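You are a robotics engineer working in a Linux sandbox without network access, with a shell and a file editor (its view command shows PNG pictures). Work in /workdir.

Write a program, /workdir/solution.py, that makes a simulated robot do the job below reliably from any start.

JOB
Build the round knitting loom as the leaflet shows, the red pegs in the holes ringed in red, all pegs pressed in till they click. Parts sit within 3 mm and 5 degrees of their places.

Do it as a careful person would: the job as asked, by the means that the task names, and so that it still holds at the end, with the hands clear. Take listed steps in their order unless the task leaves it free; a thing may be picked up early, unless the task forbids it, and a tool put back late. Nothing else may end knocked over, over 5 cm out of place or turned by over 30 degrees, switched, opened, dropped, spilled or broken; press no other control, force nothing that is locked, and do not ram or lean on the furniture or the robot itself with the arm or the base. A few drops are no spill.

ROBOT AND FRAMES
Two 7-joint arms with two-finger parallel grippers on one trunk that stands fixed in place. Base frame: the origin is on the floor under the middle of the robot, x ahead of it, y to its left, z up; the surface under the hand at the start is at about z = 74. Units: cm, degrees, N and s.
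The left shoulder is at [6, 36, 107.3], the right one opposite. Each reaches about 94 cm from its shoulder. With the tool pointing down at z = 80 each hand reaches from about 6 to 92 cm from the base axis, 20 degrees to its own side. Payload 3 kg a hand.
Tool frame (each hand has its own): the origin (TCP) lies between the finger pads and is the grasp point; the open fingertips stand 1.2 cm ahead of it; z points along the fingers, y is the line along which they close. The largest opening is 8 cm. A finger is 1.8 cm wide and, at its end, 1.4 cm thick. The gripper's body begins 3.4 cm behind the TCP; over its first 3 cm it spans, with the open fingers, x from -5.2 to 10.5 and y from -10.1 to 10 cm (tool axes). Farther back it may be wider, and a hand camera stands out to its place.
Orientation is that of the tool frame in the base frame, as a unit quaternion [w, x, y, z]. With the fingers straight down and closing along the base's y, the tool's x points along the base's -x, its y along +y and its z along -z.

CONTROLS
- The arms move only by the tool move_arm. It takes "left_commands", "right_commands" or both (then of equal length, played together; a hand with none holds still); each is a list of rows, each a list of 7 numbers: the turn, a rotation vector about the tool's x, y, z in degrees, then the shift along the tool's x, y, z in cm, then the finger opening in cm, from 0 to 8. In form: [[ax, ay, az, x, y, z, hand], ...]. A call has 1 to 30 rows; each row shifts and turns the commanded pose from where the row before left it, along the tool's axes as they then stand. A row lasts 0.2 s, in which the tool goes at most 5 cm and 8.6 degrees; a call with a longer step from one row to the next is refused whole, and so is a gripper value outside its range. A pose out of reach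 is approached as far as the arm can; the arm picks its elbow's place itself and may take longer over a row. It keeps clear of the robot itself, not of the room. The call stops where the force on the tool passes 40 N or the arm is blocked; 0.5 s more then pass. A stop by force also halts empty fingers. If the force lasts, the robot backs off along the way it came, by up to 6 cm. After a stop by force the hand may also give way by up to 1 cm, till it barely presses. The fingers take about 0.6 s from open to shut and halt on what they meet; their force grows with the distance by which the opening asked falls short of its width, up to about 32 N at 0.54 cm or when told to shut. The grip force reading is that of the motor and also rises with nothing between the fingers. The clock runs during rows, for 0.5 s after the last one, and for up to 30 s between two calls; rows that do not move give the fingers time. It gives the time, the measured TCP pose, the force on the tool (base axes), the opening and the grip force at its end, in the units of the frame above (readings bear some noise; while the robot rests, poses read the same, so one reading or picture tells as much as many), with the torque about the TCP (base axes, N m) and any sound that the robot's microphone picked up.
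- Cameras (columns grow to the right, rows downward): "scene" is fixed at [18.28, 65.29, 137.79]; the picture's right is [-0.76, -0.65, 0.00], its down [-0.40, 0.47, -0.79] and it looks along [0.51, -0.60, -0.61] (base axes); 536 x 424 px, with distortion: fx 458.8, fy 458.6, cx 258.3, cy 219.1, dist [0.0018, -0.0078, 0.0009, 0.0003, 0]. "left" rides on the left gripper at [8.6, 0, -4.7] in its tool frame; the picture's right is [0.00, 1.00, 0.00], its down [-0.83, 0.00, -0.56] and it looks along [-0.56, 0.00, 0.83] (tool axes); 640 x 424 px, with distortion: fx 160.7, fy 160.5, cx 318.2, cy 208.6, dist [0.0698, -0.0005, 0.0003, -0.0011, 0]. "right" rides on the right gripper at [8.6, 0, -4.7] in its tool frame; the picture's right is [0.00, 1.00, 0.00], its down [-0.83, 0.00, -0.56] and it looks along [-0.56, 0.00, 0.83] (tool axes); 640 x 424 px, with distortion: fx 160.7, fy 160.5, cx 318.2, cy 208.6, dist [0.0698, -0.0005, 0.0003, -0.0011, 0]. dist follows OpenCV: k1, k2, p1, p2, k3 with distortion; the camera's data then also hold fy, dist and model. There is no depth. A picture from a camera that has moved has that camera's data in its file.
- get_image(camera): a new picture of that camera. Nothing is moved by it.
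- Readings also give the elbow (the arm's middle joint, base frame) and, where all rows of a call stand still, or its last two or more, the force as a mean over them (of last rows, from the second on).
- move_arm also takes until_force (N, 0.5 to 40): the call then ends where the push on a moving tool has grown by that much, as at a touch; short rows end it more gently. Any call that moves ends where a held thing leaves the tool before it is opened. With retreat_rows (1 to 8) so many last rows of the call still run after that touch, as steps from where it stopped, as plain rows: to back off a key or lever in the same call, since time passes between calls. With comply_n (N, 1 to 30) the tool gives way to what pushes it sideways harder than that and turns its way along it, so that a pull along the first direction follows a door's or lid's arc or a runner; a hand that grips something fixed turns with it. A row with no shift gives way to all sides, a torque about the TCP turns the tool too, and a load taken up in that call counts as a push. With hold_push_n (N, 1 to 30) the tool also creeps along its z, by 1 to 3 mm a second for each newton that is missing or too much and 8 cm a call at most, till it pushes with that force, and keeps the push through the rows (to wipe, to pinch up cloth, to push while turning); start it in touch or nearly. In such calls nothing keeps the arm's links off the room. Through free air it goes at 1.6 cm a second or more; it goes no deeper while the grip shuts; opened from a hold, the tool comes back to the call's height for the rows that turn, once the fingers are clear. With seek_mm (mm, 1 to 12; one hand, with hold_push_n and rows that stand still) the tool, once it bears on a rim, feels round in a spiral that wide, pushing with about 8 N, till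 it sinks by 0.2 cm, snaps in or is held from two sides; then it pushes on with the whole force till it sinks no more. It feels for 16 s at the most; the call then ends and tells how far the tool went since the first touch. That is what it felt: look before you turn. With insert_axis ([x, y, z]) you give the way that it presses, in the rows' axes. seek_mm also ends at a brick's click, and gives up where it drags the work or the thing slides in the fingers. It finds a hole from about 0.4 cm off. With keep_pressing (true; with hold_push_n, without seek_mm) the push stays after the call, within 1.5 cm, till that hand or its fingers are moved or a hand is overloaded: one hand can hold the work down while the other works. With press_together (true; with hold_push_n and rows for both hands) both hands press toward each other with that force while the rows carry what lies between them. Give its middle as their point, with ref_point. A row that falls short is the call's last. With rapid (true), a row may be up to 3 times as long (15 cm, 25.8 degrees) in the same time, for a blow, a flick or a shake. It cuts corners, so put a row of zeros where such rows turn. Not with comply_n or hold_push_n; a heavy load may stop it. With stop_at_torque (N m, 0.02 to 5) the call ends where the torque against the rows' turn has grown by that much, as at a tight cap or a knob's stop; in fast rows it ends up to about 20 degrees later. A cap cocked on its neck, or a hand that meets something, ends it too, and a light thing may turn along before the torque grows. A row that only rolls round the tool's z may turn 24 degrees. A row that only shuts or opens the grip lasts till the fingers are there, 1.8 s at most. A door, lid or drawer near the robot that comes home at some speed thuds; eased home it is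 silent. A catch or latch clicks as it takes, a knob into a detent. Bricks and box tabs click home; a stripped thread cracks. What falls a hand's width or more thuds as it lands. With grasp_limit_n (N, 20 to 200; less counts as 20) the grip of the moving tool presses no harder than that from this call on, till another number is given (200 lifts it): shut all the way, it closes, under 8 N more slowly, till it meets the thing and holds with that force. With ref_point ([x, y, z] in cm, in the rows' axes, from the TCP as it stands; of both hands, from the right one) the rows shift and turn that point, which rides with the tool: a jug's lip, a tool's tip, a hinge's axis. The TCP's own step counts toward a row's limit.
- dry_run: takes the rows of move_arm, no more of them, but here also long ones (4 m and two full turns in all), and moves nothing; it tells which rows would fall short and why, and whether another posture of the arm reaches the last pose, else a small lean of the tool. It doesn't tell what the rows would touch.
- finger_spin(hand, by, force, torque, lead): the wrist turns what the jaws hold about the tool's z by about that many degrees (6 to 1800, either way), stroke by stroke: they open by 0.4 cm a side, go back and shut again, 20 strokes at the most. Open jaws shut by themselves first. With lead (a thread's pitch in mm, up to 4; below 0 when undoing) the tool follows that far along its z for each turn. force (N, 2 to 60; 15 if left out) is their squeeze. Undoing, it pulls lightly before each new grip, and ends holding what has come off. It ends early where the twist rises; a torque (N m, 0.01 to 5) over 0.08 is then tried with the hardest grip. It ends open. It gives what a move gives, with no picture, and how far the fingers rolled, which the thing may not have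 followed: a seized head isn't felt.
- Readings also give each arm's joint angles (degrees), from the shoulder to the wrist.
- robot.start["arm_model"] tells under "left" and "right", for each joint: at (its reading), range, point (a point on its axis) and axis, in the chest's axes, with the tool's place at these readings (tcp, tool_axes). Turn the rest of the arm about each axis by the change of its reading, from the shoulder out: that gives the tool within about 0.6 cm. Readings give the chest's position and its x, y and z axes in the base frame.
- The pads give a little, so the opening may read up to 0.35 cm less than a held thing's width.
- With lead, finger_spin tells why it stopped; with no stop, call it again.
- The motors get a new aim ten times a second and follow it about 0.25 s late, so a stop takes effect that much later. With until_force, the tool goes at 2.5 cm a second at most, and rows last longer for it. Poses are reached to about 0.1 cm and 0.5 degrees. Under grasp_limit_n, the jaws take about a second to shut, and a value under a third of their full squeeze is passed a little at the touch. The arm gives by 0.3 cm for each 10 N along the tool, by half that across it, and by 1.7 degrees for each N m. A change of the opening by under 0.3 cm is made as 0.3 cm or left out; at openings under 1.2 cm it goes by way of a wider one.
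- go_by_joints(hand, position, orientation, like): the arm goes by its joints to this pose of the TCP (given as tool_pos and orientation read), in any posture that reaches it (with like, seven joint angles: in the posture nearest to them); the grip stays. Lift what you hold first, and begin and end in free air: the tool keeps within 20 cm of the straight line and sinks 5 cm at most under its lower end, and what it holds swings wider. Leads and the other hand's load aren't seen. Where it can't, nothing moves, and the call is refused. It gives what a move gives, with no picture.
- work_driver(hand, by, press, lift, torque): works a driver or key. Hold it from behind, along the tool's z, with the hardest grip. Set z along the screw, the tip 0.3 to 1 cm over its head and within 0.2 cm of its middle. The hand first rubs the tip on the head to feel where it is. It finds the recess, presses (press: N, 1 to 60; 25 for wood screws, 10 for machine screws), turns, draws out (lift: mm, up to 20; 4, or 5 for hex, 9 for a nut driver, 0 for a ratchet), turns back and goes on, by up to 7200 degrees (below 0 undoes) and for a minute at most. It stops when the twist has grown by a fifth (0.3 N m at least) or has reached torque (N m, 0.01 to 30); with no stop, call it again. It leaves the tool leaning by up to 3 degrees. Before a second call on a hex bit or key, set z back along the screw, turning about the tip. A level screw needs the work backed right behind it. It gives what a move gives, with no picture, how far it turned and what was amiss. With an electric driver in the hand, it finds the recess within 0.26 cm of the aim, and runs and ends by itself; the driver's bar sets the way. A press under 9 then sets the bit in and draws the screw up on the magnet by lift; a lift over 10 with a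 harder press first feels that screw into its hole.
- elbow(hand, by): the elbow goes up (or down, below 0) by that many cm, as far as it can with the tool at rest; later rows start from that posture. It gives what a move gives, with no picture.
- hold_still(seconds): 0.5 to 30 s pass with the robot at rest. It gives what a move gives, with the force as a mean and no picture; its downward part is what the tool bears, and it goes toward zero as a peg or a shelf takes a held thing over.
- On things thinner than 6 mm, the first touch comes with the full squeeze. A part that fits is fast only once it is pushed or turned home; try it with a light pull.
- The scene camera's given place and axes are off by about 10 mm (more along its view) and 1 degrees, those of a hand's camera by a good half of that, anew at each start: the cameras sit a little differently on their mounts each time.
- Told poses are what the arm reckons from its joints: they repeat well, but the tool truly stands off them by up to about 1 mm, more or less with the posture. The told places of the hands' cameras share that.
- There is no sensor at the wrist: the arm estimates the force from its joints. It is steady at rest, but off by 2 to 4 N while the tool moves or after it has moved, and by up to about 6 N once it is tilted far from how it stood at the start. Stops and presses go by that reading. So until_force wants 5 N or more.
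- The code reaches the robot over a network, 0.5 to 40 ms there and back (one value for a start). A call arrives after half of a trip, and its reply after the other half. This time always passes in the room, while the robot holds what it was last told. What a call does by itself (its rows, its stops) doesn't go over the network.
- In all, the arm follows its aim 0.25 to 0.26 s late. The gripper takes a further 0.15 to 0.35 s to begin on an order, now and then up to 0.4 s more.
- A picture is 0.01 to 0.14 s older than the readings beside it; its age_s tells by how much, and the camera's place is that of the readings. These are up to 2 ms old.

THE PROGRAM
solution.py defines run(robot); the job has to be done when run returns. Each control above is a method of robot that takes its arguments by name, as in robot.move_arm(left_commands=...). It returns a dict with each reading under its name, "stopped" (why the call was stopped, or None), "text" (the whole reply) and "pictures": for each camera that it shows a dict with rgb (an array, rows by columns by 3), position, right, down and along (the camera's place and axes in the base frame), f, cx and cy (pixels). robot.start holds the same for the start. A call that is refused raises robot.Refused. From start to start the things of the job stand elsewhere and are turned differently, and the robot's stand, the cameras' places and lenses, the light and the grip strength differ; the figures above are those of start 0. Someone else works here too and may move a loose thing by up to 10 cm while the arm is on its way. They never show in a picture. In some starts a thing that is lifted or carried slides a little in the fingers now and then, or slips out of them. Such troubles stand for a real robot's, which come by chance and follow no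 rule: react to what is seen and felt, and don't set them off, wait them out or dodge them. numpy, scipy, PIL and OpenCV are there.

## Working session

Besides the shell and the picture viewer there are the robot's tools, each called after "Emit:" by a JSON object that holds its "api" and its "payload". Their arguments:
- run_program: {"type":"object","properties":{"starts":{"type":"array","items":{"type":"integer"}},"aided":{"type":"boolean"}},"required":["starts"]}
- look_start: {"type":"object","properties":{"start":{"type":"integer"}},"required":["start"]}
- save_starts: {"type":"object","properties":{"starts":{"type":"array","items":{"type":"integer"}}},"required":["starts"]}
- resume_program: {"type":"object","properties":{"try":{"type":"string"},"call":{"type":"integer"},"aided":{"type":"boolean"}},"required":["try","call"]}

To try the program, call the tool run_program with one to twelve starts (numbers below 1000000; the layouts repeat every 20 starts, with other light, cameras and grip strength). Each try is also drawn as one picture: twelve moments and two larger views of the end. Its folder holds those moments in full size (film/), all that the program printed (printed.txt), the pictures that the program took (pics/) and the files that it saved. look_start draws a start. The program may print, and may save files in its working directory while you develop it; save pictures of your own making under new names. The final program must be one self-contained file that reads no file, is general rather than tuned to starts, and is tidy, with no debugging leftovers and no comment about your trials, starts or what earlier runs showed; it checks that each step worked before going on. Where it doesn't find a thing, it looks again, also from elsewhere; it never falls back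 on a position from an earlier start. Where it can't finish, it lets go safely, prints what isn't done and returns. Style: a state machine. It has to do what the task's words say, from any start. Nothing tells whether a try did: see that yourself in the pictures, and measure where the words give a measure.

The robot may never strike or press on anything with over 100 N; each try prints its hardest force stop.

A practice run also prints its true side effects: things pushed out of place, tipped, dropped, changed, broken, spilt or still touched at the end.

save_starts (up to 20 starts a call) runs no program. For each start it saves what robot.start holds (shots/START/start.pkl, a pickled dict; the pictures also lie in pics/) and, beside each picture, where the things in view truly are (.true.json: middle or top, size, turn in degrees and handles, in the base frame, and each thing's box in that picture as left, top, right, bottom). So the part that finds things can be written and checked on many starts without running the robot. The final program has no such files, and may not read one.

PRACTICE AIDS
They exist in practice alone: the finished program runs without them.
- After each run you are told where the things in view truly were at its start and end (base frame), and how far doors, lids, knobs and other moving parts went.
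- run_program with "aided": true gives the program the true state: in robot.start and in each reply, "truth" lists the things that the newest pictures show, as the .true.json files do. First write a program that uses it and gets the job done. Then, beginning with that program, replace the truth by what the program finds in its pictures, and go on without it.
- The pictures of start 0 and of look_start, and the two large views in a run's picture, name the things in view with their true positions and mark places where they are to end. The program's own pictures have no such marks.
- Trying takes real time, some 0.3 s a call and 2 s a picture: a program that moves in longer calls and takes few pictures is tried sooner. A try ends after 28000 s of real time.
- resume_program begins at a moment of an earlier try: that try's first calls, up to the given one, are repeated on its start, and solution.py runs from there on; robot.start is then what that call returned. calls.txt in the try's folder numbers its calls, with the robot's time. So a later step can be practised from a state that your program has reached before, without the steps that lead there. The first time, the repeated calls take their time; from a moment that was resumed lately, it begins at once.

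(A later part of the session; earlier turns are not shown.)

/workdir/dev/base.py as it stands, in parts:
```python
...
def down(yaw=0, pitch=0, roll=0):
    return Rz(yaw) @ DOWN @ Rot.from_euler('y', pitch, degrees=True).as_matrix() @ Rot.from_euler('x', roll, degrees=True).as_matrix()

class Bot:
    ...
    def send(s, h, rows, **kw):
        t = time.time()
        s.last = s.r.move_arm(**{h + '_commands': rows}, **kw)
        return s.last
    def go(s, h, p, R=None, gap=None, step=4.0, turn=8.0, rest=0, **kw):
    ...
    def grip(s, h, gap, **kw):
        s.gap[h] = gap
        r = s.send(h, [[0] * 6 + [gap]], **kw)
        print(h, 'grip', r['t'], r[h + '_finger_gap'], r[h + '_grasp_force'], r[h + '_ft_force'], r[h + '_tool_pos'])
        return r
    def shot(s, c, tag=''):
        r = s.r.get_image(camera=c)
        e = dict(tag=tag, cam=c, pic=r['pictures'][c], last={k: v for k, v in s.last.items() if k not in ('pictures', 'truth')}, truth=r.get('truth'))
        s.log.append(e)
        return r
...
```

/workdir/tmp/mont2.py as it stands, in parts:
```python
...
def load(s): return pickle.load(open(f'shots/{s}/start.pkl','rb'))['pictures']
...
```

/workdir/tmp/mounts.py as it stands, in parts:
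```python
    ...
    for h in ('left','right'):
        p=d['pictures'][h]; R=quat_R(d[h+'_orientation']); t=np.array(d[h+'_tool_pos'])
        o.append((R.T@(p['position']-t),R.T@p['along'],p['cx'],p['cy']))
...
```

```bash
cd /workdir; cat > tmp/cam.py <<'E'
import numpy as np, cv2, pickle
from scipy.spatial.transform import Rotation as Rot
np.set_printoptions(precision=3,suppress=True,linewidth=200)
class View:
    def __init__(s,pic,fix=None):
        s.pic=pic; s.rgb=pic['rgb']
        R=np.array([pic['right'],pic['down'],pic['along']],float).T
        u,_,vt=np.linalg.svd(R); s.R0=u@vt; s.p0=np.array(pic['position'],float)
        s.K=np.array([[pic['f'],0,pic['cx']],[0,pic['fy'],pic['cy']],[0,0,1]]); s.d=np.array(pic['dist'],float)
        s.setfix(np.zeros(6) if fix is None else fix)
    def setfix(s,fix):
        s.p=s.p0+s.R0@fix[:3]; s.R=s.R0@Rot.from_rotvec(fix[3:6],degrees=True).as_matrix()
    def proj(s,P):
        c=(np.asarray(P,float)-s.p)@s.R
        z=np.maximum(c[...,2],1e-3); x=c[...,0]/z; y=c[...,1]/z
        r2=np.minimum(x*x+y*y,25); k1,k2,p1,p2,k3=s.d
        g=1+r2*(k1+r2*(k2+r2*k3))
        return np.stack([s.K[0,0]*(x*g+2*p1*x*y+p2*(r2+2*x*x))+s.K[0,2], s.K[1,1]*(y*g+p1*(r2+2*y*y)+2*p2*x*y)+s.K[1,2]],-1)
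    def ray(s,uv):
        n=cv2.undistortPointsIter(np.asarray(uv,float).reshape(-1,1,2),s.K,s.d,None,None,(3,50,1e-9)).reshape(-1,2)
        return np.c_[n,np.ones(len(n))]@s.R.T
    def onz(s,uv,z):
        r=s.ray(uv); return s.p+r*((z-s.p[2])/r[:,2:3])
    def ortho(s,c,z,half,res,R=None):
        a=np.arange(-half,half+1e-6,res)
        X,Y=np.meshgrid(a,-a)
        P=np.stack([X,Y,0*X],-1)
        if R is not None: P=P@R.T
        P=P+np.array([c[0],c[1],z])
        uv=s.proj(P).astype(np.float32)
        return cv2.remap(s.rgb,uv[...,0],uv[...,1],cv2.INTER_CUBIC)
def save(n,im): cv2.imwrite('/workdir/tmp/'+n+'.png',np.ascontiguousarray(im[:,:,::-1]))
E
cat > tmp/ba1.py <<'E'
from cam import *
from scipy.optimize import least_squares
L=pickle.load(open('../runs/002_start0/log.pkl','rb'))
V=[View(L[i]['pic']) for i in (0,2,3,4,5,6,7)]
def holes(x):
    a=np.radians(x[3]+11.25+22.5*np.arange(16))
    return np.c_[x[0]+x[4]*np.cos(a),x[1]+x[4]*np.sin(a),np.full(16,x[2])]
def blobs(v):
    g=cv2.GaussianBlur(v.rgb[...,0].astype(np.float32),(0,0),0.7)
    bg=cv2.morphologyEx(g,cv2.MORPH_CLOSE,cv2.getStructuringElement(cv2.MORPH_ELLIPSE,(41,41)))
    bg=cv2.medianBlur(g.astype(np.uint8),51).astype(np.float32)
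    n,lab,st,ce=cv2.connectedComponentsWithStats((g<0.55*bg).astype(np.uint8))
    return ce[(st[:,4]>3)&(st[:,4]<900)]
B=[blobs(v) for v in V]
x=np.array([66,5.8,75.6,-121,8.5,0,0,0,0,0,0.])
for thr in (1.2,0.8,0.4,0.3):
    obs=[]
    for v,b in zip(V,B):
        v.setfix(x[5:]); W=v.onz(b,x[2]); H=holes(x)
        for k in range(16):
            d=np.linalg.norm(W-H[k],axis=1); j=d.argmin()
            if d[j]<thr: obs.append((v,k,b[j]))
    def res(x):
        for v in V: v.setfix(x[5:])
        H=holes(x)
        return np.concatenate([v.proj(H[k])-u for v,k,u in obs])
    r=least_squares(res,x,loss='soft_l1',f_scale=0.5); x=r.x
    print(len(obs),x,np.median(np.abs(r.fun)))
for v in V: v.setfix(x[5:])
save('o',np.hstack([V[i].ortho(x[:2],x[2],12,0.04) for i in (5,2,3)]))
np.save('fix0.npy',x[5:])
E
cd tmp; python3 ba1.py
```

```text
107 [  66.018    5.867   75.638 -121.076    8.495    0.175    0.321    0.162    0.072   -0.417    0.349] 0.22838536311542157
107 [  66.018    5.867   75.638 -121.076    8.495    0.175    0.321    0.162    0.072   -0.417    0.349] 0.22838560659474183
107 [  66.018    5.867   75.638 -121.076    8.495    0.175    0.321    0.162    0.072   -0.417    0.349] 0.22838538302971756
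106 [  66.017    5.871   75.634 -121.074    8.498    0.18     0.319    0.162    0.071   -0.421    0.348] 0.22325836752455075
```

View /workdir/tmp/o.png

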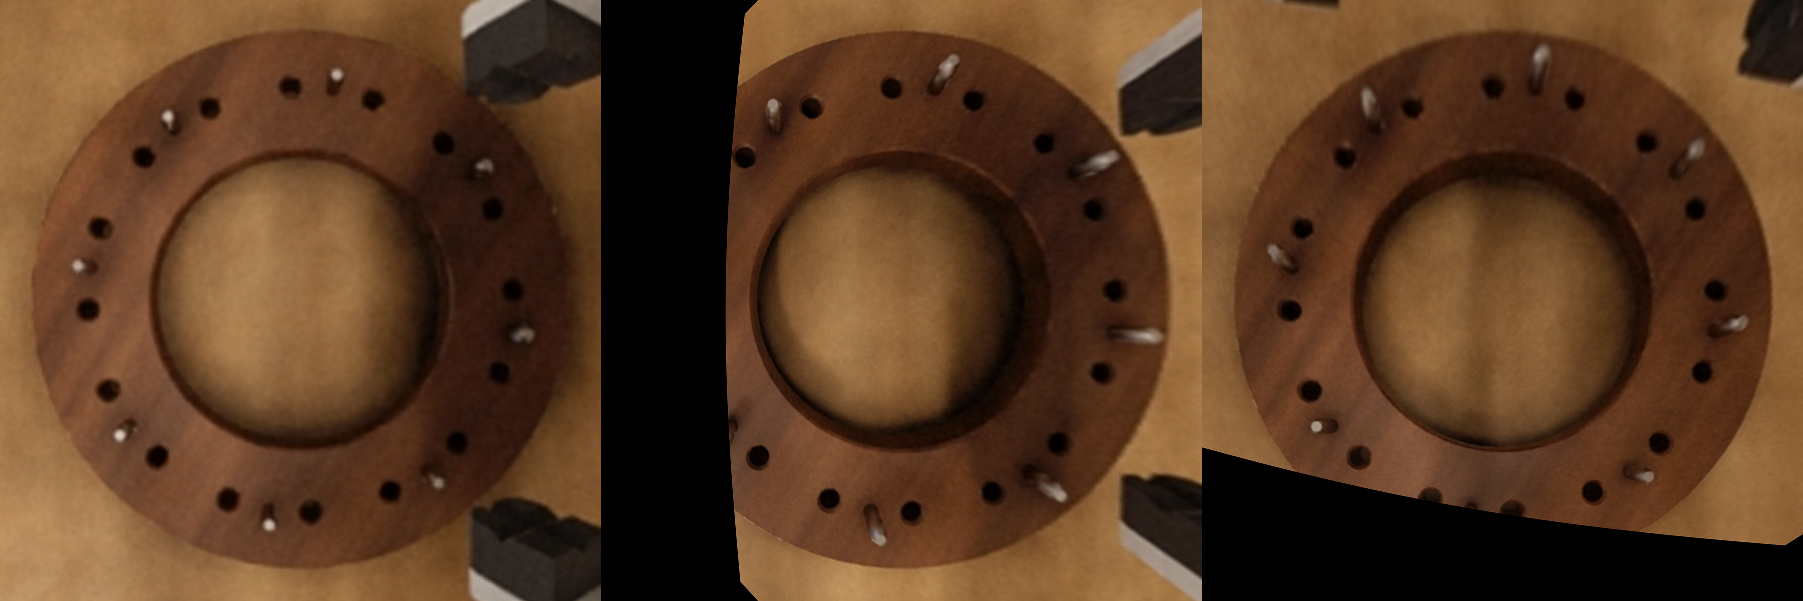

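```bash
cd /workdir/tmp; cat > ba2.py <<'E'
from cam import *
L=pickle.load(open('../runs/002_start0/log.pkl','rb'))
fix=np.load('fix0.npy')
Rr=Rot.from_euler('z',-95,degrees=True).as_matrix()
ims=[]
for i,c in ((9,(54.2,36.6)),(10,(61.2,36.0))):
    v=View(L[i]['pic'],fix)
    o=v.ortho(c,76.8,8,0.0125,Rr)[380:960]
    for k in range(-8,9):
        cv2.line(o,(640+k*80,0),(640+k*80,10),(0,255,0),1)
        cv2.line(o,(0,260+k*80),(10,260+k*80),(0,255,0),1)
    cv2.drawMarker(o,(640,260),(0,255,0))
    ims.append(o)
save('o',np.vstack(ims))
a=cv2.resize(L[15]['pic']['rgb'][205:325,285:365],None,fx=7,fy=7,interpolation=cv2.INTER_CUBIC)
b=cv2.resize(L[19]['pic']['rgb'],None,fx=1,fy=1,interpolation=cv2.INTER_CUBIC)
print(View(L[19]['pic'],fix).proj([56,7.9,89.4]))
b=cv2.resize(L[19]['pic']['rgb'][270:390,0:80],None,fx=7,fy=7,interpolation=cv2.INTER_CUBIC)
c=cv2.resize(L[3]['pic']['rgb'][0:120,440:520],None,fx=7,fy=7,interpolation=cv2.INTER_CUBIC)
save('o2',np.hstack([a,c]))
E
python3 ba2.py
```

```text
[ 20.198 201.33 ]
```

View /workdir/tmp/o.png

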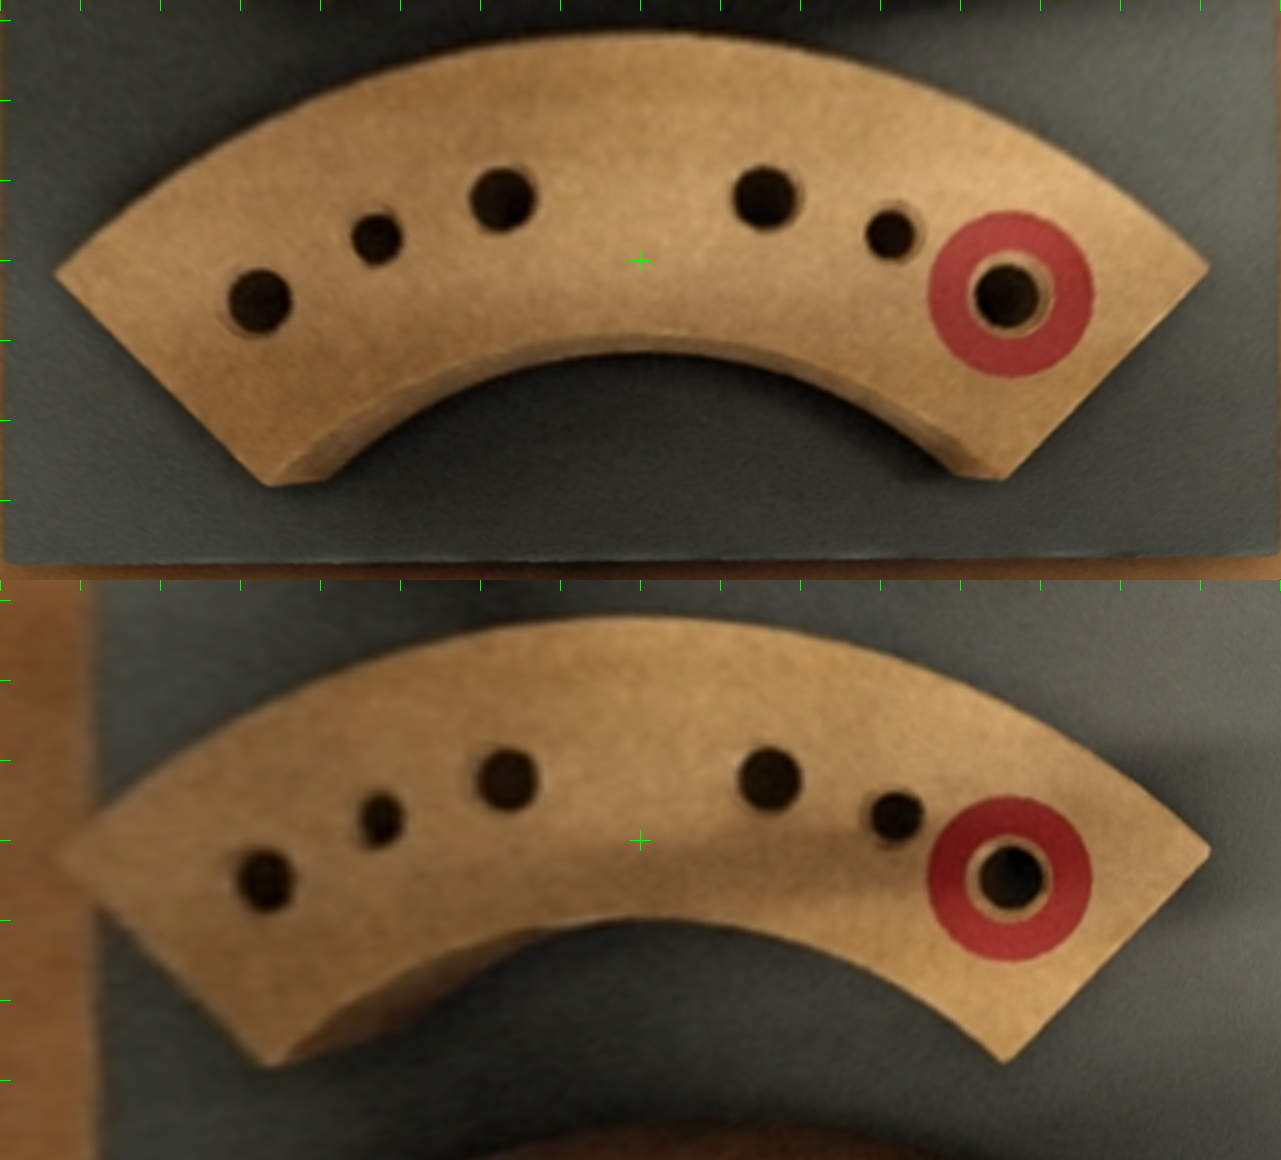

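View /workdir/tmp/o2.png

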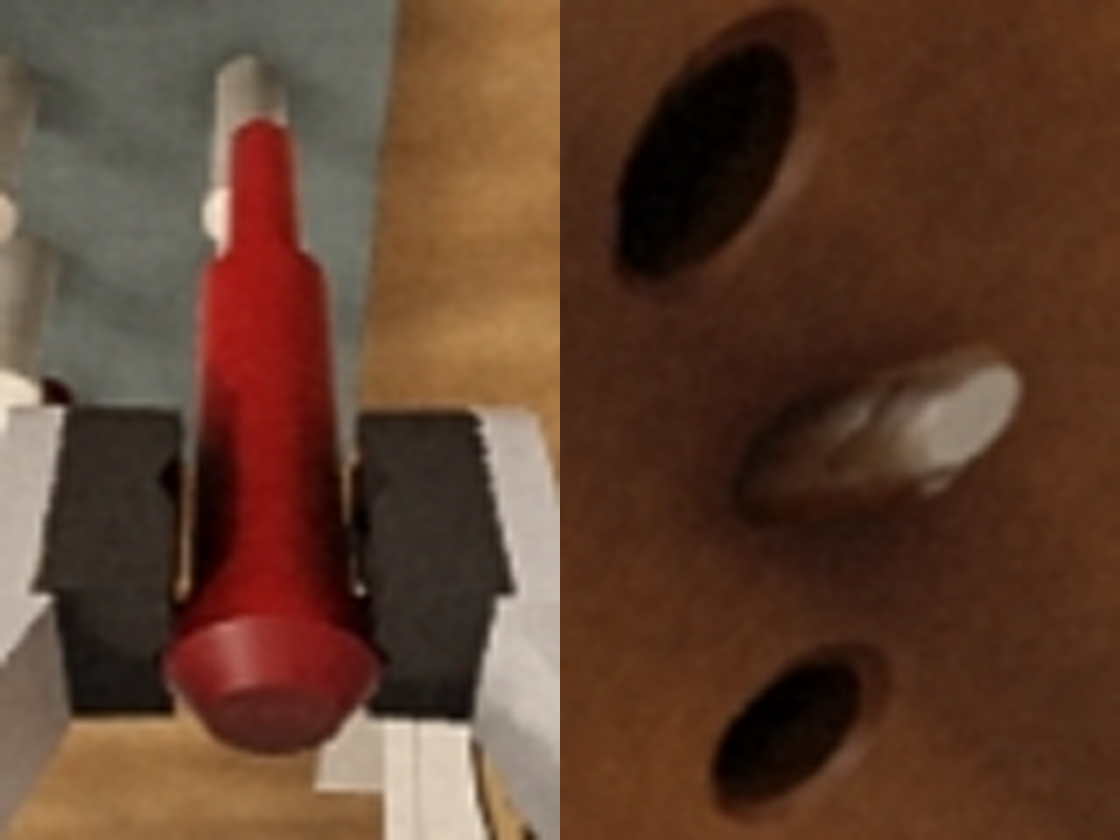

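```bash
cd /workdir/tmp; cat > lay.py <<'E'
from cam import *
ims=[]
for s in range(20):
    d=pickle.load(open(f'../shots/{s}/start.pkl','rb'))
    v=View(d['pictures']['left'])
    o=v.ortho((70,8),74,55,0.25)  # rows: y from +63 down ; cols: x from 15
    o=np.ascontiguousarray(np.rot90(o))[50:360]  # up = +x, left = +y
    # row r -> x = 125-(r+50)*.25 ; col c -> y = 63-c*.25
    for x in range(40,111,10):
        r=int((125-x)*4-50); cv2.line(o,(0,r),(12,r),(0,255,0),1); cv2.putText(o,str(x),(14,r+4),0,0.35,(0,255,0))
    for y in range(-40,61,20):
        c=int((63-y)*4); cv2.line(o,(c,300),(c,310),(0,255,0),1); cv2.putText(o,str(y),(c-8,296),0,0.35,(0,255,0))
    for sy,col in ((36,(0,255,255)),(-36,(255,0,255))):
        cv2.circle(o,(int((63-sy)*4),int((125-6)*4-50)),79*4,col,1)
    cv2.putText(o,str(s),(400,20),0,0.6,(255,255,0),2)
    ims.append(o)
save('o',np.vstack([np.hstack(ims[k:k+4]) for k in range(0,20,4)]))
E
python3 lay.py
```

```text
(no output)
```

View /workdir/tmp/o.png

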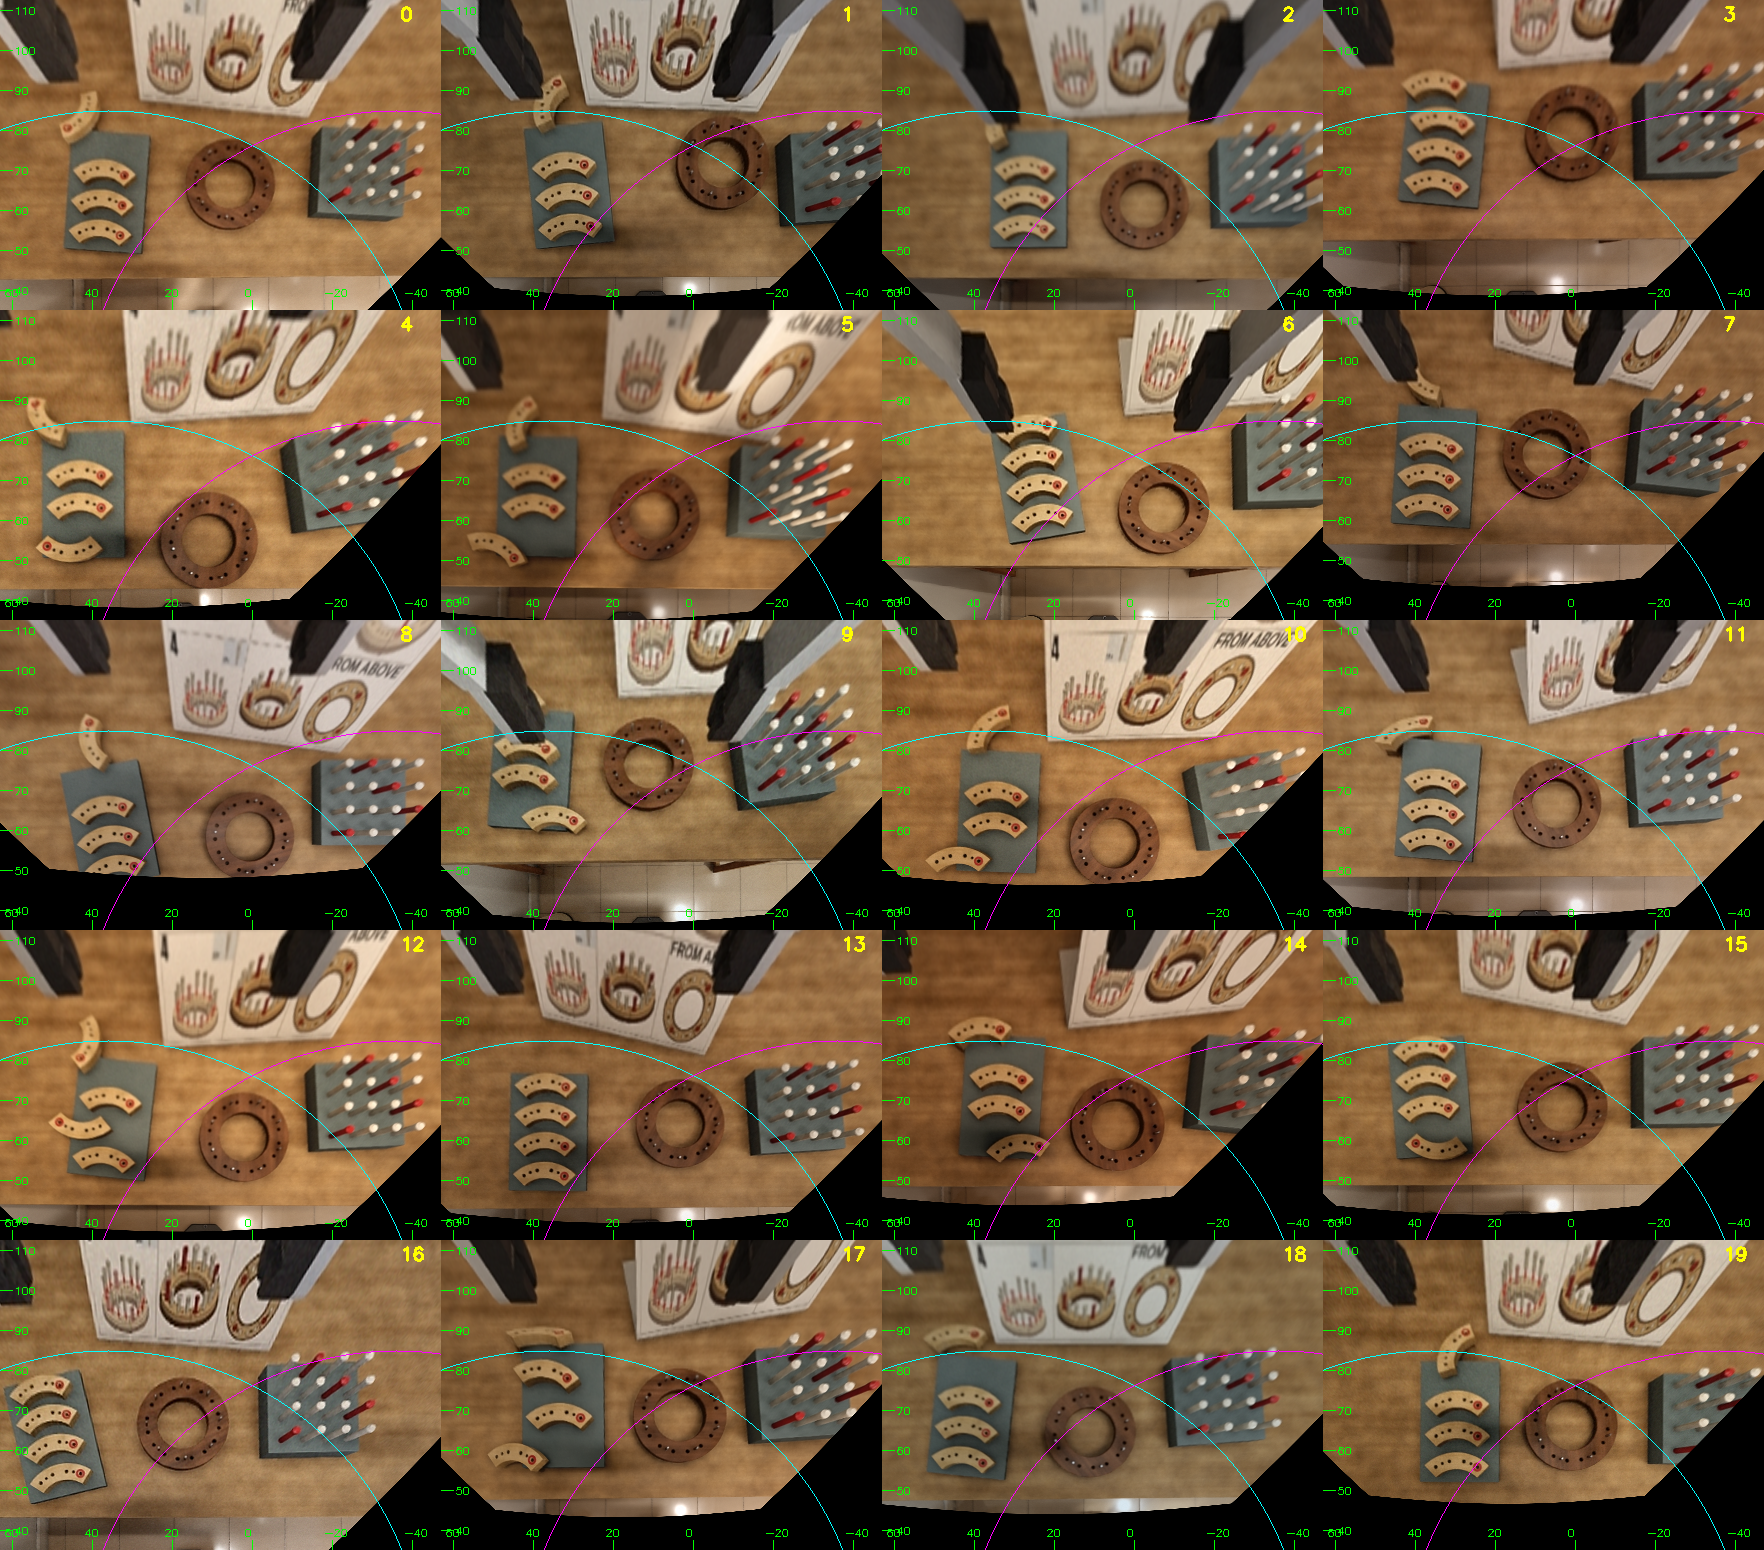

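```bash
cd /workdir; cat > dev/exp2.py <<'E'
def polar(c, r, a, z):
    return np.array([c[0] + r * math.cos(math.radians(a)), c[1] + r * math.sin(math.radians(a)), z])
def show(r, names=('loom base ring',)):
    print([(t['centre'], t['yaw'], t['tilt']) for t in r['truth'] if t['name'] in names])
def fine(b, h, p, R):
    for k in range(2):
        b.go(h, p, R)
def run(robot):
    b = Bot(robot)
    c = np.array([66.02, 5.87]); yaw = -121.07
    # rim 1
    rc = polar([54.2, 36.7], 7.54, -4.7 + 180, 0)
    g = polar(rc, 8.47, -4.7, 76.6)
    b.go('left', g + [0, 0, 8], down(-94.7), gap=5.4)
    b.go('left', g, down(-94.7), step=2); b.shot('left', 'pre')
    b.grip('left', 0); b.shot('left', 'held')
    b.go('left', g + [0, 0, 5], down(-94.7), step=2); b.shot('left', 'held')
    a = yaw + 45 + 90
    t = polar(c, 8.47, a, 77.1)
    b.go('left', t + [0, 0, 4], down(a - 90)); b.shot('left', 'over')
    fine(b, 'left', t + [0, 0, 1.7], down(a - 90)); b.shot('left', 'over')
    for k in range(7):
        r = b.go('left', t + [0, 0, 1.4 - 0.3 * k], down(a - 90), until_force=15, rest=2)
        print([l for l in r['text'].split('\n') if 'ound' in l or 'heard' in l])
    b.shot('left', 'down')
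    b.grip('left', 5.4)
    b.go('left', t + [0, 0, 10], down(a - 90)); show(b.shot('left', 'after'), ('loom base ring', 'quarter rim'))
    b.go('left', [50, 40, 100], down(0))
    # peg
    p = np.array([60.9, -16.8, 79.2])
    b.go('right', p + [0, 0, 7], down(-3), gap=3.2)
    b.go('right', p, down(-3), step=2); b.shot('right', 'pre')
    b.grip('right', 0); b.shot('right', 'held')
    b.go('right', p + [0, 0, 8], down(-3), step=2); b.shot('right', 'held')
    ha = a - 33.75
    t = polar(c, 8.5, ha, 79.2)
    R = down(ha + 90)
    b.go('right', t + [0, 0, 8], R); b.shot('right', 'over')
    fine(b, 'right', t + [0, 0, 3.1], R); b.shot('right', 'over'); b.shot('scene')
    for k in range(14):
        r = b.go('right', t + [0, 0, 2.8 - 0.25 * k], R, rest=2)
        print({k: v for k, v in r.items() if 'left' not in k and 'right' not in k and 'chest' not in k and k not in ('truth', 'text', 'pictures')})
        if r['right_ft_force'][2] > 28: break
    print(r['text'])
    b.shot('right', 'in')
    b.grip('right', 3.2)
    b.go('right', t + [0, 0, 10], R); show(b.shot('right', 'after'), ('loom base ring', 'quarter rim', 'loom peg'))
    # drag the ring
    g = polar(c, 8.37, yaw - 45, 75.8)
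    R = down(yaw - 45 + 90)
    b.go('right', g + [0, 0, 10], R, gap=6.5)
    b.go('right', g, R, step=2)
    b.grip('right', 0)
    b.go('right', g + [-10, 0, 0], R, step=1)
    b.grip('right', 6.5)
    b.go('right', g + [-10, 0, 12], R); show(b.shot('right', 'after'))
    b.save()
E
cat dev/base.py dev/exp2.py > solution.py
```

```text
(no output)
```

Emit:
{"api": "run_program", "payload": {"starts": [0], "aided": true}}

```text
start 0: the program ran to its end; ended at 66 s after 62 calls; force stops 0; side effects: none; picture: runs/003_start0/film.png
truly, at the start (base frame, cm): loom base ring middle [66.0, 5.8, 75.4], turned -121.0 degrees; quarter rim middle [54.2, 36.6, 76.0], turned -95.0 degrees; quarter rim middle [61.2, 36.0, 76.0], turned -95.0 degrees; quarter rim middle [68.2, 35.5, 76.0], turned -95.0 degrees; quarter rim middle [82.0, 41.1, 75.7], turned 153.0 degrees; loom peg middle [60.9, -16.8, 77.9], turned -93.0 degrees; loom peg middle [65.7, -17.1, 77.9], turned -93.0 degrees; loom peg middle [70.5, -17.4, 77.9], turned -93.0 degrees; loom peg middle [75.3, -17.7, 77.9], turned -93.0 degrees; loom peg middle [75.0, -22.5, 77.9], turned -93.0 degrees; loom peg middle [60.6, -21.6, 77.9], turned -93.0 degrees; loom peg middle [65.4, -21.9, 77.9], turned -93.0 degrees; loom peg middle [70.2, -22.2, 77.9], turned -93.0 degrees; loom peg middle [69.9, -27.0, 77.9], turned -93.0 degrees; loom peg middle [74.7, -27.3, 77.9], turned -93.0 degrees; loom peg middle [60.3, -26.4, 77.9], turned -93.0 degrees
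truly, at the end (base frame, cm): loom base ring middle [55.9, 5.8, 75.4], turned -122.0 degrees; quarter rim middle [63.3, 7.6, 76.5], turned -77.0 degrees; quarter rim middle [61.2, 36.0, 76.0], turned -95.0 degrees; quarter rim middle [68.2, 35.5, 76.0], turned -95.0 degrees; quarter rim middle [82.0, 41.1, 75.7], turned 153.0 degrees; loom peg middle [63.9, 2.9, 78.2], turned -20.0 degrees; loom peg middle [65.7, -17.1, 77.9], turned -93.0 degrees; loom peg middle [70.5, -17.4, 77.9], turned -93.0 degrees; loom peg middle [75.3, -17.7, 77.9], turned -93.0 degrees; loom peg middle [75.0, -22.5, 77.9], turned -93.0 degrees; loom peg middle [60.6, -21.6, 77.9], turned -93.0 degrees; loom peg middle [65.4, -21.9, 77.9], turned -93.0 degrees; loom peg middle [70.2, -22.2, 77.9], turned -93.0 degrees; loom peg middle [69.9, -27.0, 77.9], turned -93.0 degrees; loom peg middle [74.7, -27.3, 77.9], turned -93.0 degrees; loom peg middle [60.3, -26.4, 77.9], turned -93.0 degrees
't': 48.6}
right t 49.7 to [74.02  2.99 79.  ] err [0.02 0.03 0.44] [-0.19 -0.13  0.19] F [-3.5, -3.6, 8.7] gap 1.23 32.3 None []
{'stopped': None, 't': 49.7}
right t 50.8 to [74.02  2.99 78.75] err [0.05 0.04 0.69] [0.25 0.04 0.19] F [-7.3, -5.6, 19.5] gap 1.23 32.4 None []
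{'stopped': None, 't': 50.8}
t: 50.8
left_tool_pos: [50.18, 40.01, 100.08]
left_orientation: [0.0, 0.002, 1.0, 0.002]
left_ft_force: [-0.5, -0.6, 0.2]
left_mean force: [-0.52, -0.66, 0.31]
left_torque: [0.17, 0.01, -0.07]
left_finger_gap: 5.39
left_grasp_force: 0.0
left_joint angles: [20.4, -13.5, -25.4, 143.5, -7.9, 49.0, 0.6]
left_elbow: [7.1, 39.4, 139.81]
right_tool_pos: [74.07, 3.03, 79.44]
right_orientation: [0.001, -0.576, 0.817, 0.002]
right_ft_force: [-7.3, -5.6, 19.5]
right_mean force: [-7.51, -5.74, 19.56]
right_torque: [-0.04, 0.08, 0.1]
right_finger_gap: 1.23
right_grasp_force: 32.4
right_joint angles: [20.1, 68.5, 18.5, 52.5, -19.4, 61.4, -33.8]
right_elbow: [35.39, -22.51, 111.6]
right joints allow a turn about the tool's z of: [160.0, -180.0]
chest position: [-0.05, 0.01, 107.31]
chest axes: [[1.0, 0.0, 0.0007], [0.0, 1.0, 0.0001], [-0.0007, -0.0001, 1.0]]
right grip 52.3 3.23 0.0 [0.5, 0.2, -1.0] [74.18, 3.0, 79.36]
right t 53.4 to [74.02  2.99 89.2 ] err [-0.19 -0.05 -1.32] [-0.22 -0.29 -0.29] F [1.0, -1.8, -1.2] gap 3.23 0.1 None []
[([66.0, 5.8, 75.4], -122.0, 0), ([73.4, 7.6, 76.5], -76.0, 0), ([61.2, 36.0, 76.0], -95.0, 0), ([68.2, 35.5, 76.0], -95.0, 0), ([82.0, 41.1, 75.7], 153.0, 8), ([74.0, 2.9, 78.2], -20.0, 0), ([65.7, -17.1, 77.9], -93.0, 0), ([70.5, -17.4, 77.9], -93.0, 0), ([75.3, -17.7, 77.9], -93.0, 0), ([75.0, -22.5, 77.9], -93.0, 0), ([60.6, -21.6, 77.9], -93.0, 0), ([65.4, -21.9, 77.9], -93.0, 0), ([70.2, -22.2, 77.9], -93.0, 0), ([69.9, -27.0, 77.9], -93.0, 0), ([74.7, -27.3, 77.9], -93.0, 0), ([60.3, -26.4, 77.9], -93.0, 0)]
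right t 57.8 to [57.9   3.86 85.8 ] err [ 0.04 -0.06  0.09] [ 0.09 -0.07 -0.03] F [1.3, -0.5, -1.1] gap 6.53 0.2 None []
right t 59.5 to [57.9   3.86 75.8 ] err [-0.08  0.01  0.03] [0.16 0.02 0.29] F [0.9, -1.0, -0.7] gap 6.53 0.1 None []
right grip 61.1 4.96 31.5 [-0.6, -0.2, -1.6] [57.81, 3.81, 75.8]
right t 63.6 to [47.9   3.86 75.8 ] err [ 0.01  0.02 -0.03] [0.07 0.09 0.04] F [2.3, -0.9, -0.4] gap 4.96 31.7 None []
right grip 64.7 6.46 0.1 [1.2, -0.5, -1.0] [47.89, 3.88, 75.78]
right t 66.0 to [47.9   3.86 87.8 ] err [0.04 0.05 0.02] [0.07 0.09 0.04] F [1.1, -0.5, -0.7] gap 6.46 0.0 None []
[([55.9, 5.8, 75.4], -122.0, 0)]
```

```bash
cd /workdir; ls runs; cut -c1-260 runs/*3_start0/printed.txt | head -90
```

```text
002_start0
003_start0
left t 2.9 to [55.13 36.62 84.6 ] err [-0.03  0.01  0.  ] [-0.17 -0.16 -0.24] F [-0.7, -0.4, 2.3] gap 5.4 0.0 None []
left t 4.6 to [55.13 36.62 76.6 ] err [ 0.04  0.04 -0.06] [0.17 0.16 0.33] F [-0.6, -1.5, 0.1] gap 5.4 0.0 None []
left grip 6.0 3.89 31.5 [0.0, -1.8, -0.3] [55.17, 36.66, 76.54]
left t 7.1 to [55.13 36.62 81.6 ] err [-0.07 -0.08  0.  ] [ 0.25  0.07 -0.24] F [-0.4, -0.3, -1.7] gap 3.89 31.7 None []
left t 9.4 to [74.24  7.91 81.1 ] err [0.07 0.06 0.18] [-0.14 -0.18  0.29] F [-0.2, 0.3, -1.4] gap 3.89 31.5 None []
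left t 10.3 to [74.24  7.91 78.8 ] err [0.03 0.04 0.07] [-0.16 -0.02 -0.28] F [0.0, -0.7, -0.2] gap 3.89 32.6 None []
left t 11.0 to [74.24  7.91 78.8 ] err [-0.    0.01 -0.08] [-0.07 -0.09  0.29] F [-0.6, -1.9, 0.1] gap 3.89 31.8 None []
left t 12.1 to [74.24  7.91 78.5 ] err [ 0.04  0.02 -0.06] [ 0.37  0.29 -0.37] F [-0.8, -0.9, -1.4] gap 3.89 32.1 None []
[]
left t 13.2 to [74.24  7.91 78.2 ] err [-0.07 -0.04  0.03] [-0.16 -0.02  0.2 ] F [0.3, -0.8, -0.2] gap 3.89 32.4 None []
[]
left t 14.3 to [74.24  7.91 77.9 ] err [-0.01  0.    0.08] [-0.02  0.16  0.29] F [-3.2, 0.1, 2.5] gap 3.89 31.7 None []
[]
left t 15.4 to [74.24  7.91 77.6 ] err [-0.   -0.05  0.01] [ 0.08 -0.64 -0.28] F [-2.0, -2.0, 0.7] gap 3.89 32.7 None []
[]
left t 16.5 to [74.24  7.91 77.3 ] err [ 0.03  0.02 -0.03] [-0.25  0.05 -0.12] F [-0.3, -0.5, 2.1] gap 3.89 32.0 None []
[]
left t 17.6 to [74.24  7.91 77.  ] err [0.07 0.01 0.06] [0.05 0.25 0.36] F [-1.5, 0.3, 3.8] gap 3.89 31.7 None []
[]
left t 18.7 to [74.24  7.91 76.7 ] err [0.03 0.01 0.34] [-0.07 -0.09 -0.12] F [-0.4, -1.3, 7.0] gap 3.89 31.8 None []
[]
left grip 20.9 5.39 0.0 [-1.8, -1.4, 1.1] [74.26, 7.92, 77.03]
left t 22.0 to [74.24  7.91 87.1 ] err [-0.06  0.   -0.38] [ 0.25 -0.05 -0.03] F [-0.9, -0.3, -0.4] gap 5.39 0.0 None []
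[([66.1, 5.8, 75.4], -121.0, 0), ([73.4, 7.6, 76.5], -77.0, 0), ([61.2, 36.0, 76.0], -95.0, 0), ([68.2, 35.5, 76.0], -95.0, 0), ([82.0, 41.1, 75.7], 153.0, 8)]
left t 25.4 to [ 50  40 100] err [0.22 0.06 0.04] [ 0.23  0.   -0.23] F [-1.4, -1.0, -1.3] gap 5.39 0.0 None []
right t 27.4 to [ 60.9 -16.8  86.2] err [-0.03  0.   -0.02] [0.01 0.34 0.25] F [0.1, 0.1, -0.8] gap 3.25 0.0 None []
right t 28.6 to [ 60.9 -16.8  79.2] err [ 0.08 -0.02  0.04] [-0.01 -0.34 -0.21] F [0.6, -0.2, -1.8] gap 3.25 0.0 None []
right grip 29.8 1.23 31.9 [0.8, -0.3, -2.0] [60.97, -16.82, 79.24]
right t 31.1 to [ 60.9 -16.8  87.2] err [ 0.01 -0.03 -0.05] [ 0.12  0.23 -0.21] F [-0.1, -1.7, -1.6] gap 1.23 31.7 None []
right t 33.6 to [74.02  2.99 87.2 ] err [-0.04  0.03  0.12] [-0.19 -0.13  0.28] F [1.7, -0.7, -1.4] gap 1.23 32.2 None []
right t 34.7 to [74.02  2.99 82.3 ] err [-0.04  0.11 -0.04] [-0.19 -0.13  0.19] F [-0.1, -0.3, -0.3] gap 1.23 32.5 None []
right t 35.4 to [74.02  2.99 82.3 ] err [-0.05 -0.07 -0.05] [ 0.28  0.2  -0.29] F [0.0, -1.1, -1.0] gap 1.23 31.7 None []
right t 36.5 to [74.02  2.99 82.  ] err [ 0.03 -0.01  0.04] [-0.03 -0.16  0.03] F [0.8, -0.7, -0.9] gap 1.23 31.6 None []
{'stopped': None, 't': 36.5}
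right t 37.6 to [74.02  2.99 81.75] err [ 0.02 -0.03  0.06] [-0.03 -0.16  0.03] F [0.2, -0.7, -0.9] gap 1.23 32.3 None []
{'stopped': None, 't': 37.6}
right t 38.7 to [74.02  2.99 81.5 ] err [-0.02  0.07 -0.07] [-0.03 -0.16  0.03] F [1.4, -1.7, -0.6] gap 1.23 31.8 None []
{'stopped': None, 't': 38.7}
right t 39.8 to [74.02  2.99 81.25] err [-0.01 -0.01  0.01] [0.02 0.57 0.03] F [0.8, -0.8, -1.2] gap 1.23 31.9 None []
{'stopped': None, 't': 39.8}
right t 40.9 to [74.02  2.99 81.  ] err [-0.01  0.    0.01] [-0.03 -0.16  0.03] F [0.4, -0.2, -1.4] gap 1.23 31.8 None []
{'stopped': None, 't': 40.9}
right t 42.0 to [74.02  2.99 80.75] err [-0.02  0.01  0.01] [-0.03 -0.16  0.03] F [0.5, -0.6, -1.2] gap 1.23 32.4 None []
{'stopped': None, 't': 42.0}
right t 43.1 to [74.02  2.99 80.5 ] err [ 0.05 -0.01 -0.07] [-0.03 -0.16  0.03] F [0.5, -0.2, -1.0] gap 1.23 31.4 None []
{'stopped': None, 't': 43.1}
right t 44.2 to [74.02  2.99 80.25] err [ 0.01 -0.04  0.03] [ 0.06  0.32 -0.29] F [0.8, -0.1, 0.0] gap 1.23 32.4 None []
{'stopped': None, 't': 44.2}
right t 45.3 to [74.02  2.99 80.  ] err [-0.02 -0.01  0.04] [-0.25 -0.04  0.28] F [1.6, -0.1, -0.3] gap 1.23 32.0 None []
{'stopped': None, 't': 45.3}
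right t 46.4 to [74.02  2.99 79.75] err [-0.02 -0.01 -0.05] [ 0.06  0.32 -0.29] F [1.5, -0.3, -1.1] gap 1.23 32.3 None []
{'stopped': None, 't': 46.4}
right t 47.5 to [74.02  2.99 79.5 ] err [-0.02  0.    0.03] [ 0.54 -0.18  0.19] F [0.7, -0.7, -0.6] gap 1.23 31.8 None []
{'stopped': None, 't': 47.5}
right t 48.6 to [74.02  2.99 79.25] err [-0.01  0.03  0.2 ] [-0.25 -0.04 -0.29] F [-1.2, -1.3, 2.6] gap 1.23 32.5 None []
{'stopped': None, 't': 48.6}
right t 49.7 to [74.02  2.99 79.  ] err [0.02 0.03 0.44] [-0.19 -0.13  0.19] F [-3.5, -3.6, 8.7] gap 1.23 32.3 None []
{'stopped': None, 't': 49.7}
right t 50.8 to [74.02  2.99 78.75] err [0.05 0.04 0.69] [0.25 0.04 0.19] F [-7.3, -5.6, 19.5] gap 1.23 32.4 None []
{'stopped': None, 't': 50.8}
t: 50.8
left_tool_pos: [50.18, 40.01, 100.08]
left_orientation: [0.0, 0.002, 1.0, 0.002]
left_ft_force: [-0.5, -0.6, 0.2]
left_mean force: [-0.52, -0.66, 0.31]
left_torque: [0.17, 0.01, -0.07]
left_finger_gap: 5.39
left_grasp_force: 0.0
left_joint angles: [20.4, -13.5, -25.4, 143.5, -7.9, 49.0, 0.6]
left_elbow: [7.1, 39.4, 139.81]
right_tool_pos: [74.07, 3.03, 79.44]
right_orientation: [0.001, -0.576, 0.817, 0.002]
right_ft_force: [-7.3, -5.6, 19.5]
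right_mean force: [-7.51, -5.74, 19.56]
right_torque: [-0.04, 0.08, 0.1]
right_finger_gap: 1.23
right_grasp_force: 32.4
right_joint angles: [20.1, 68.5, 18.5, 52.5, -19.4, 61.4, -33.8]
right_elbow: [35.39, -22.51, 111.6]
right joints allow a turn about the tool's z of: [160.0, -180.0]
chest position: [-0.05, 0.01, 107.31]
chest axes: [[1.0, 0.0, 0.0007], [0.0, 1.0, 0.0001], [-0.0007, -0.0001, 1.0]]
right grip 52.3 3.23 0.0 [0.5, 0.2, -1.0] [74.18, 3.0, 79.36]
right t 53.4 to [74.02  2.99 89.2 ] err [-0.19 -0.05 -1.32] [-0.22 -0.29 -0.29] F [1.0, -1.8, -1.2] gap 3.23 0.1 None []
[([66.0, 5.8, 75.4], -122.0, 0), ([73.4, 7.6, 76.5], -76.0, 0), ([61.2, 36.0, 76.0], -95.0, 0), ([68.2, 35.5, 76.0], -95.0, 0), ([82.0, 41.1, 75.7], 153.0, 8), ([74.0, 2.9, 78.2], -20.0, 0), ([65.7, -17.1, 77.9], -93.0, 0), ([70.5, -17.4, 77.9], -93.0, 0), ([7
right t 57.8 to [57.9   3.86 85.8 ] err [ 0.04 -0.06  0.09] [ 0.09 -0.07 -0.03] F [1.3, -0.5, -1.1] gap 6.53 0.2 None []
right t 59.5 to [57.9   3.86 75.8 ] err [-0.08  0.01  0.03] [0.16 0.02 0.29] F [0.9, -1.0, -0.7] gap 6.53 0.1 None []
right grip 61.1 4.96 31.5 [-0.6, -0.2, -1.6] [57.81, 3.81, 75.8]
right t 63.6 to [47.9   3.86 75.8 ] err [ 0.01  0.02 -0.03] [0.07 0.09 0.04] F [2.3, -0.9, -0.4] gap 4.96 31.7 None []
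right grip 64.7 6.46 0.1 [1.2, -0.5, -1.0] [47.89, 3.88, 75.78]
```

```bash
cd /workdir; sed -n 44,56p runs/003_start0/calls.txt; cat > dev/exp3.py <<'E'
def show(r, names=('loom base ring',)):
    print([(t['centre'], t['yaw'], t['tilt']) for t in r['truth'] if t['name'] in names][:3])
def brief(r):
    print(r['t'], r['right_tool_pos'], r['right_ft_force'], r['right_finger_gap'], {k: v for k, v in r.items() if 'left' not in k and 'right' not in k and 'chest' not in k and k not in ('truth', 'text', 'pictures', 't')})
def run(robot):
    b = Bot(robot)
    for k in range(8):
        r = b.send('right', [[0, 0, 0, 0, 0, 0.2, 0], [0] * 7, [0] * 7])
        brief(r)
        if r['stopped']: print(r['text']); break
    show(b.shot('right', 'in'), ('loom peg',))
    for k in range(8):
        r = b.send('right', [[0, 0, 0, 0, 0, -0.5, 0], [0] * 7, [0] * 7])
        brief(r)
    show(b.shot('right', 'in'), ('loom peg', 'quarter rim'))
    b.save()
E
cat dev/base.py dev/exp3.py > solution.py
```

```text
44 43.1 s move_arm
45 44.2 s move_arm
46 45.3 s move_arm
47 46.4 s move_arm
48 47.5 s move_arm
49 48.6 s move_arm
50 49.7 s move_arm
51 50.8 s move_arm
52 50.8 s get_image
53 52.3 s move_arm
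54 53.4 s move_arm
55 53.4 s get_image
56 57.8 s move_arm
```

Emit:
{"api": "resume_program", "payload": {"try": "003_start0", "call": 48, "aided": true}}

```text
start 0: the program ran to its end; ended at 65 s after 18 calls; force stops 0; side effects: loom peg is still touched; picture: runs/004_start0/film.png
truly, at the start (base frame, cm): loom base ring middle [66.0, 5.8, 75.4], turned -121.0 degrees; quarter rim middle [54.2, 36.6, 76.0], turned -95.0 degrees; quarter rim middle [61.2, 36.0, 76.0], turned -95.0 degrees; quarter rim middle [68.2, 35.5, 76.0], turned -95.0 degrees; quarter rim middle [82.0, 41.1, 75.7], turned 153.0 degrees; loom peg middle [60.9, -16.8, 77.9], turned -93.0 degrees; loom peg middle [65.7, -17.1, 77.9], turned -93.0 degrees; loom peg middle [70.5, -17.4, 77.9], turned -93.0 degrees; loom peg middle [75.3, -17.7, 77.9], turned -93.0 degrees; loom peg middle [75.0, -22.5, 77.9], turned -93.0 degrees; loom peg middle [60.6, -21.6, 77.9], turned -93.0 degrees; loom peg middle [65.4, -21.9, 77.9], turned -93.0 degrees; loom peg middle [70.2, -22.2, 77.9], turned -93.0 degrees; loom peg middle [69.9, -27.0, 77.9], turned -93.0 degrees; loom peg middle [74.7, -27.3, 77.9], turned -93.0 degrees; loom peg middle [60.3, -26.4, 77.9], turned -93.0 degrees
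truly, at the end (base frame, cm): loom base ring middle [66.0, 5.8, 75.4], turned -122.0 degrees; quarter rim middle [73.4, 7.5, 76.5], turned -77.0 degrees; quarter rim middle [61.2, 36.0, 76.0], turned -95.0 degrees; quarter rim middle [68.2, 35.5, 76.0], turned -95.0 degrees; quarter rim middle [82.0, 41.1, 75.7], turned 153.0 degrees; loom peg middle [74.0, 2.9, 80.7], turned -20.0 degrees; loom peg middle [65.7, -17.1, 77.9], turned -93.0 degrees; loom peg middle [70.5, -17.4, 77.9], turned -93.0 degrees; loom peg middle [75.3, -17.7, 77.9], turned -93.0 degrees; loom peg middle [75.0, -22.5, 77.9], turned -93.0 degrees; loom peg middle [60.6, -21.6, 77.9], turned -93.0 degrees; loom peg middle [65.4, -21.9, 77.9], turned -93.0 degrees; loom peg middle [70.2, -22.2, 77.9], turned -93.0 degrees; loom peg middle [69.9, -27.0, 77.9], turned -93.0 degrees; loom peg middle [74.7, -27.3, 77.9], turned -93.0 degrees; loom peg middle [60.3, -26.4, 77.9], turned -93.0 degrees
48.6 [74.01, 2.98, 79.43] [0.7, -0.8, 1.1] 1.23 {'stopped': None}
49.7 [74.01, 2.98, 79.43] [-0.8, -1.6, 4.3] 1.23 {'stopped': None}
50.8 [74.02, 2.99, 79.43] [-2.2, -2.6, 7.7] 1.23 {'stopped': None}
51.9 [74.04, 2.99, 79.43] [-3.9, -3.5, 11.2] 1.23 {'stopped': None}
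53.0 [74.06, 3.0, 79.43] [-5.4, -4.5, 14.6] 1.23 {'stopped': None}
54.1 [74.06, 3.02, 79.44] [-7.1, -5.5, 18.0] 1.23 {'stopped': None}
55.2 [74.07, 3.03, 79.44] [-6.5, -4.6, 20.5] 1.23 {'stopped': None}
56.3 [74.09, 3.04, 79.43] [-8.1, -5.6, 23.9] 1.23 {'stopped': None}
[([74.1, 2.9, 78.1], -20.0, 1), ([65.7, -17.1, 77.9], -93.0, 0), ([70.5, -17.4, 77.9], -93.0, 0)]
57.4 [74.09, 3.05, 79.43] [-4.5, -3.6, 15.9] 1.23 {'stopped': None}
58.5 [74.08, 3.05, 79.44] [-0.4, -1.3, 7.3] 1.23 {'stopped': None}
59.6 [74.02, 3.02, 79.44] [2.0, 1.1, -0.8] 1.23 {'stopped': None}
60.7 [74.05, 3.0, 79.94] [0.9, -0.2, -1.9] 1.23 {'stopped': None}
61.8 [74.03, 2.99, 80.42] [-0.3, -0.6, -2.0] 1.23 {'stopped': None}
62.9 [74.03, 3.0, 80.93] [0.3, -0.4, -1.7] 1.23 {'stopped': None}
64.0 [74.03, 3.02, 81.42] [0.5, -0.6, -0.8] 1.23 {'stopped': None}
65.1 [74.02, 3.01, 81.93] [0.7, 0.0, -1.2] 1.23 {'stopped': None}
[([73.4, 7.5, 76.5], -77.0, 0), ([61.2, 36.0, 76.0], -95.0, 0), ([68.2, 35.5, 76.0], -95.0, 0)]
```

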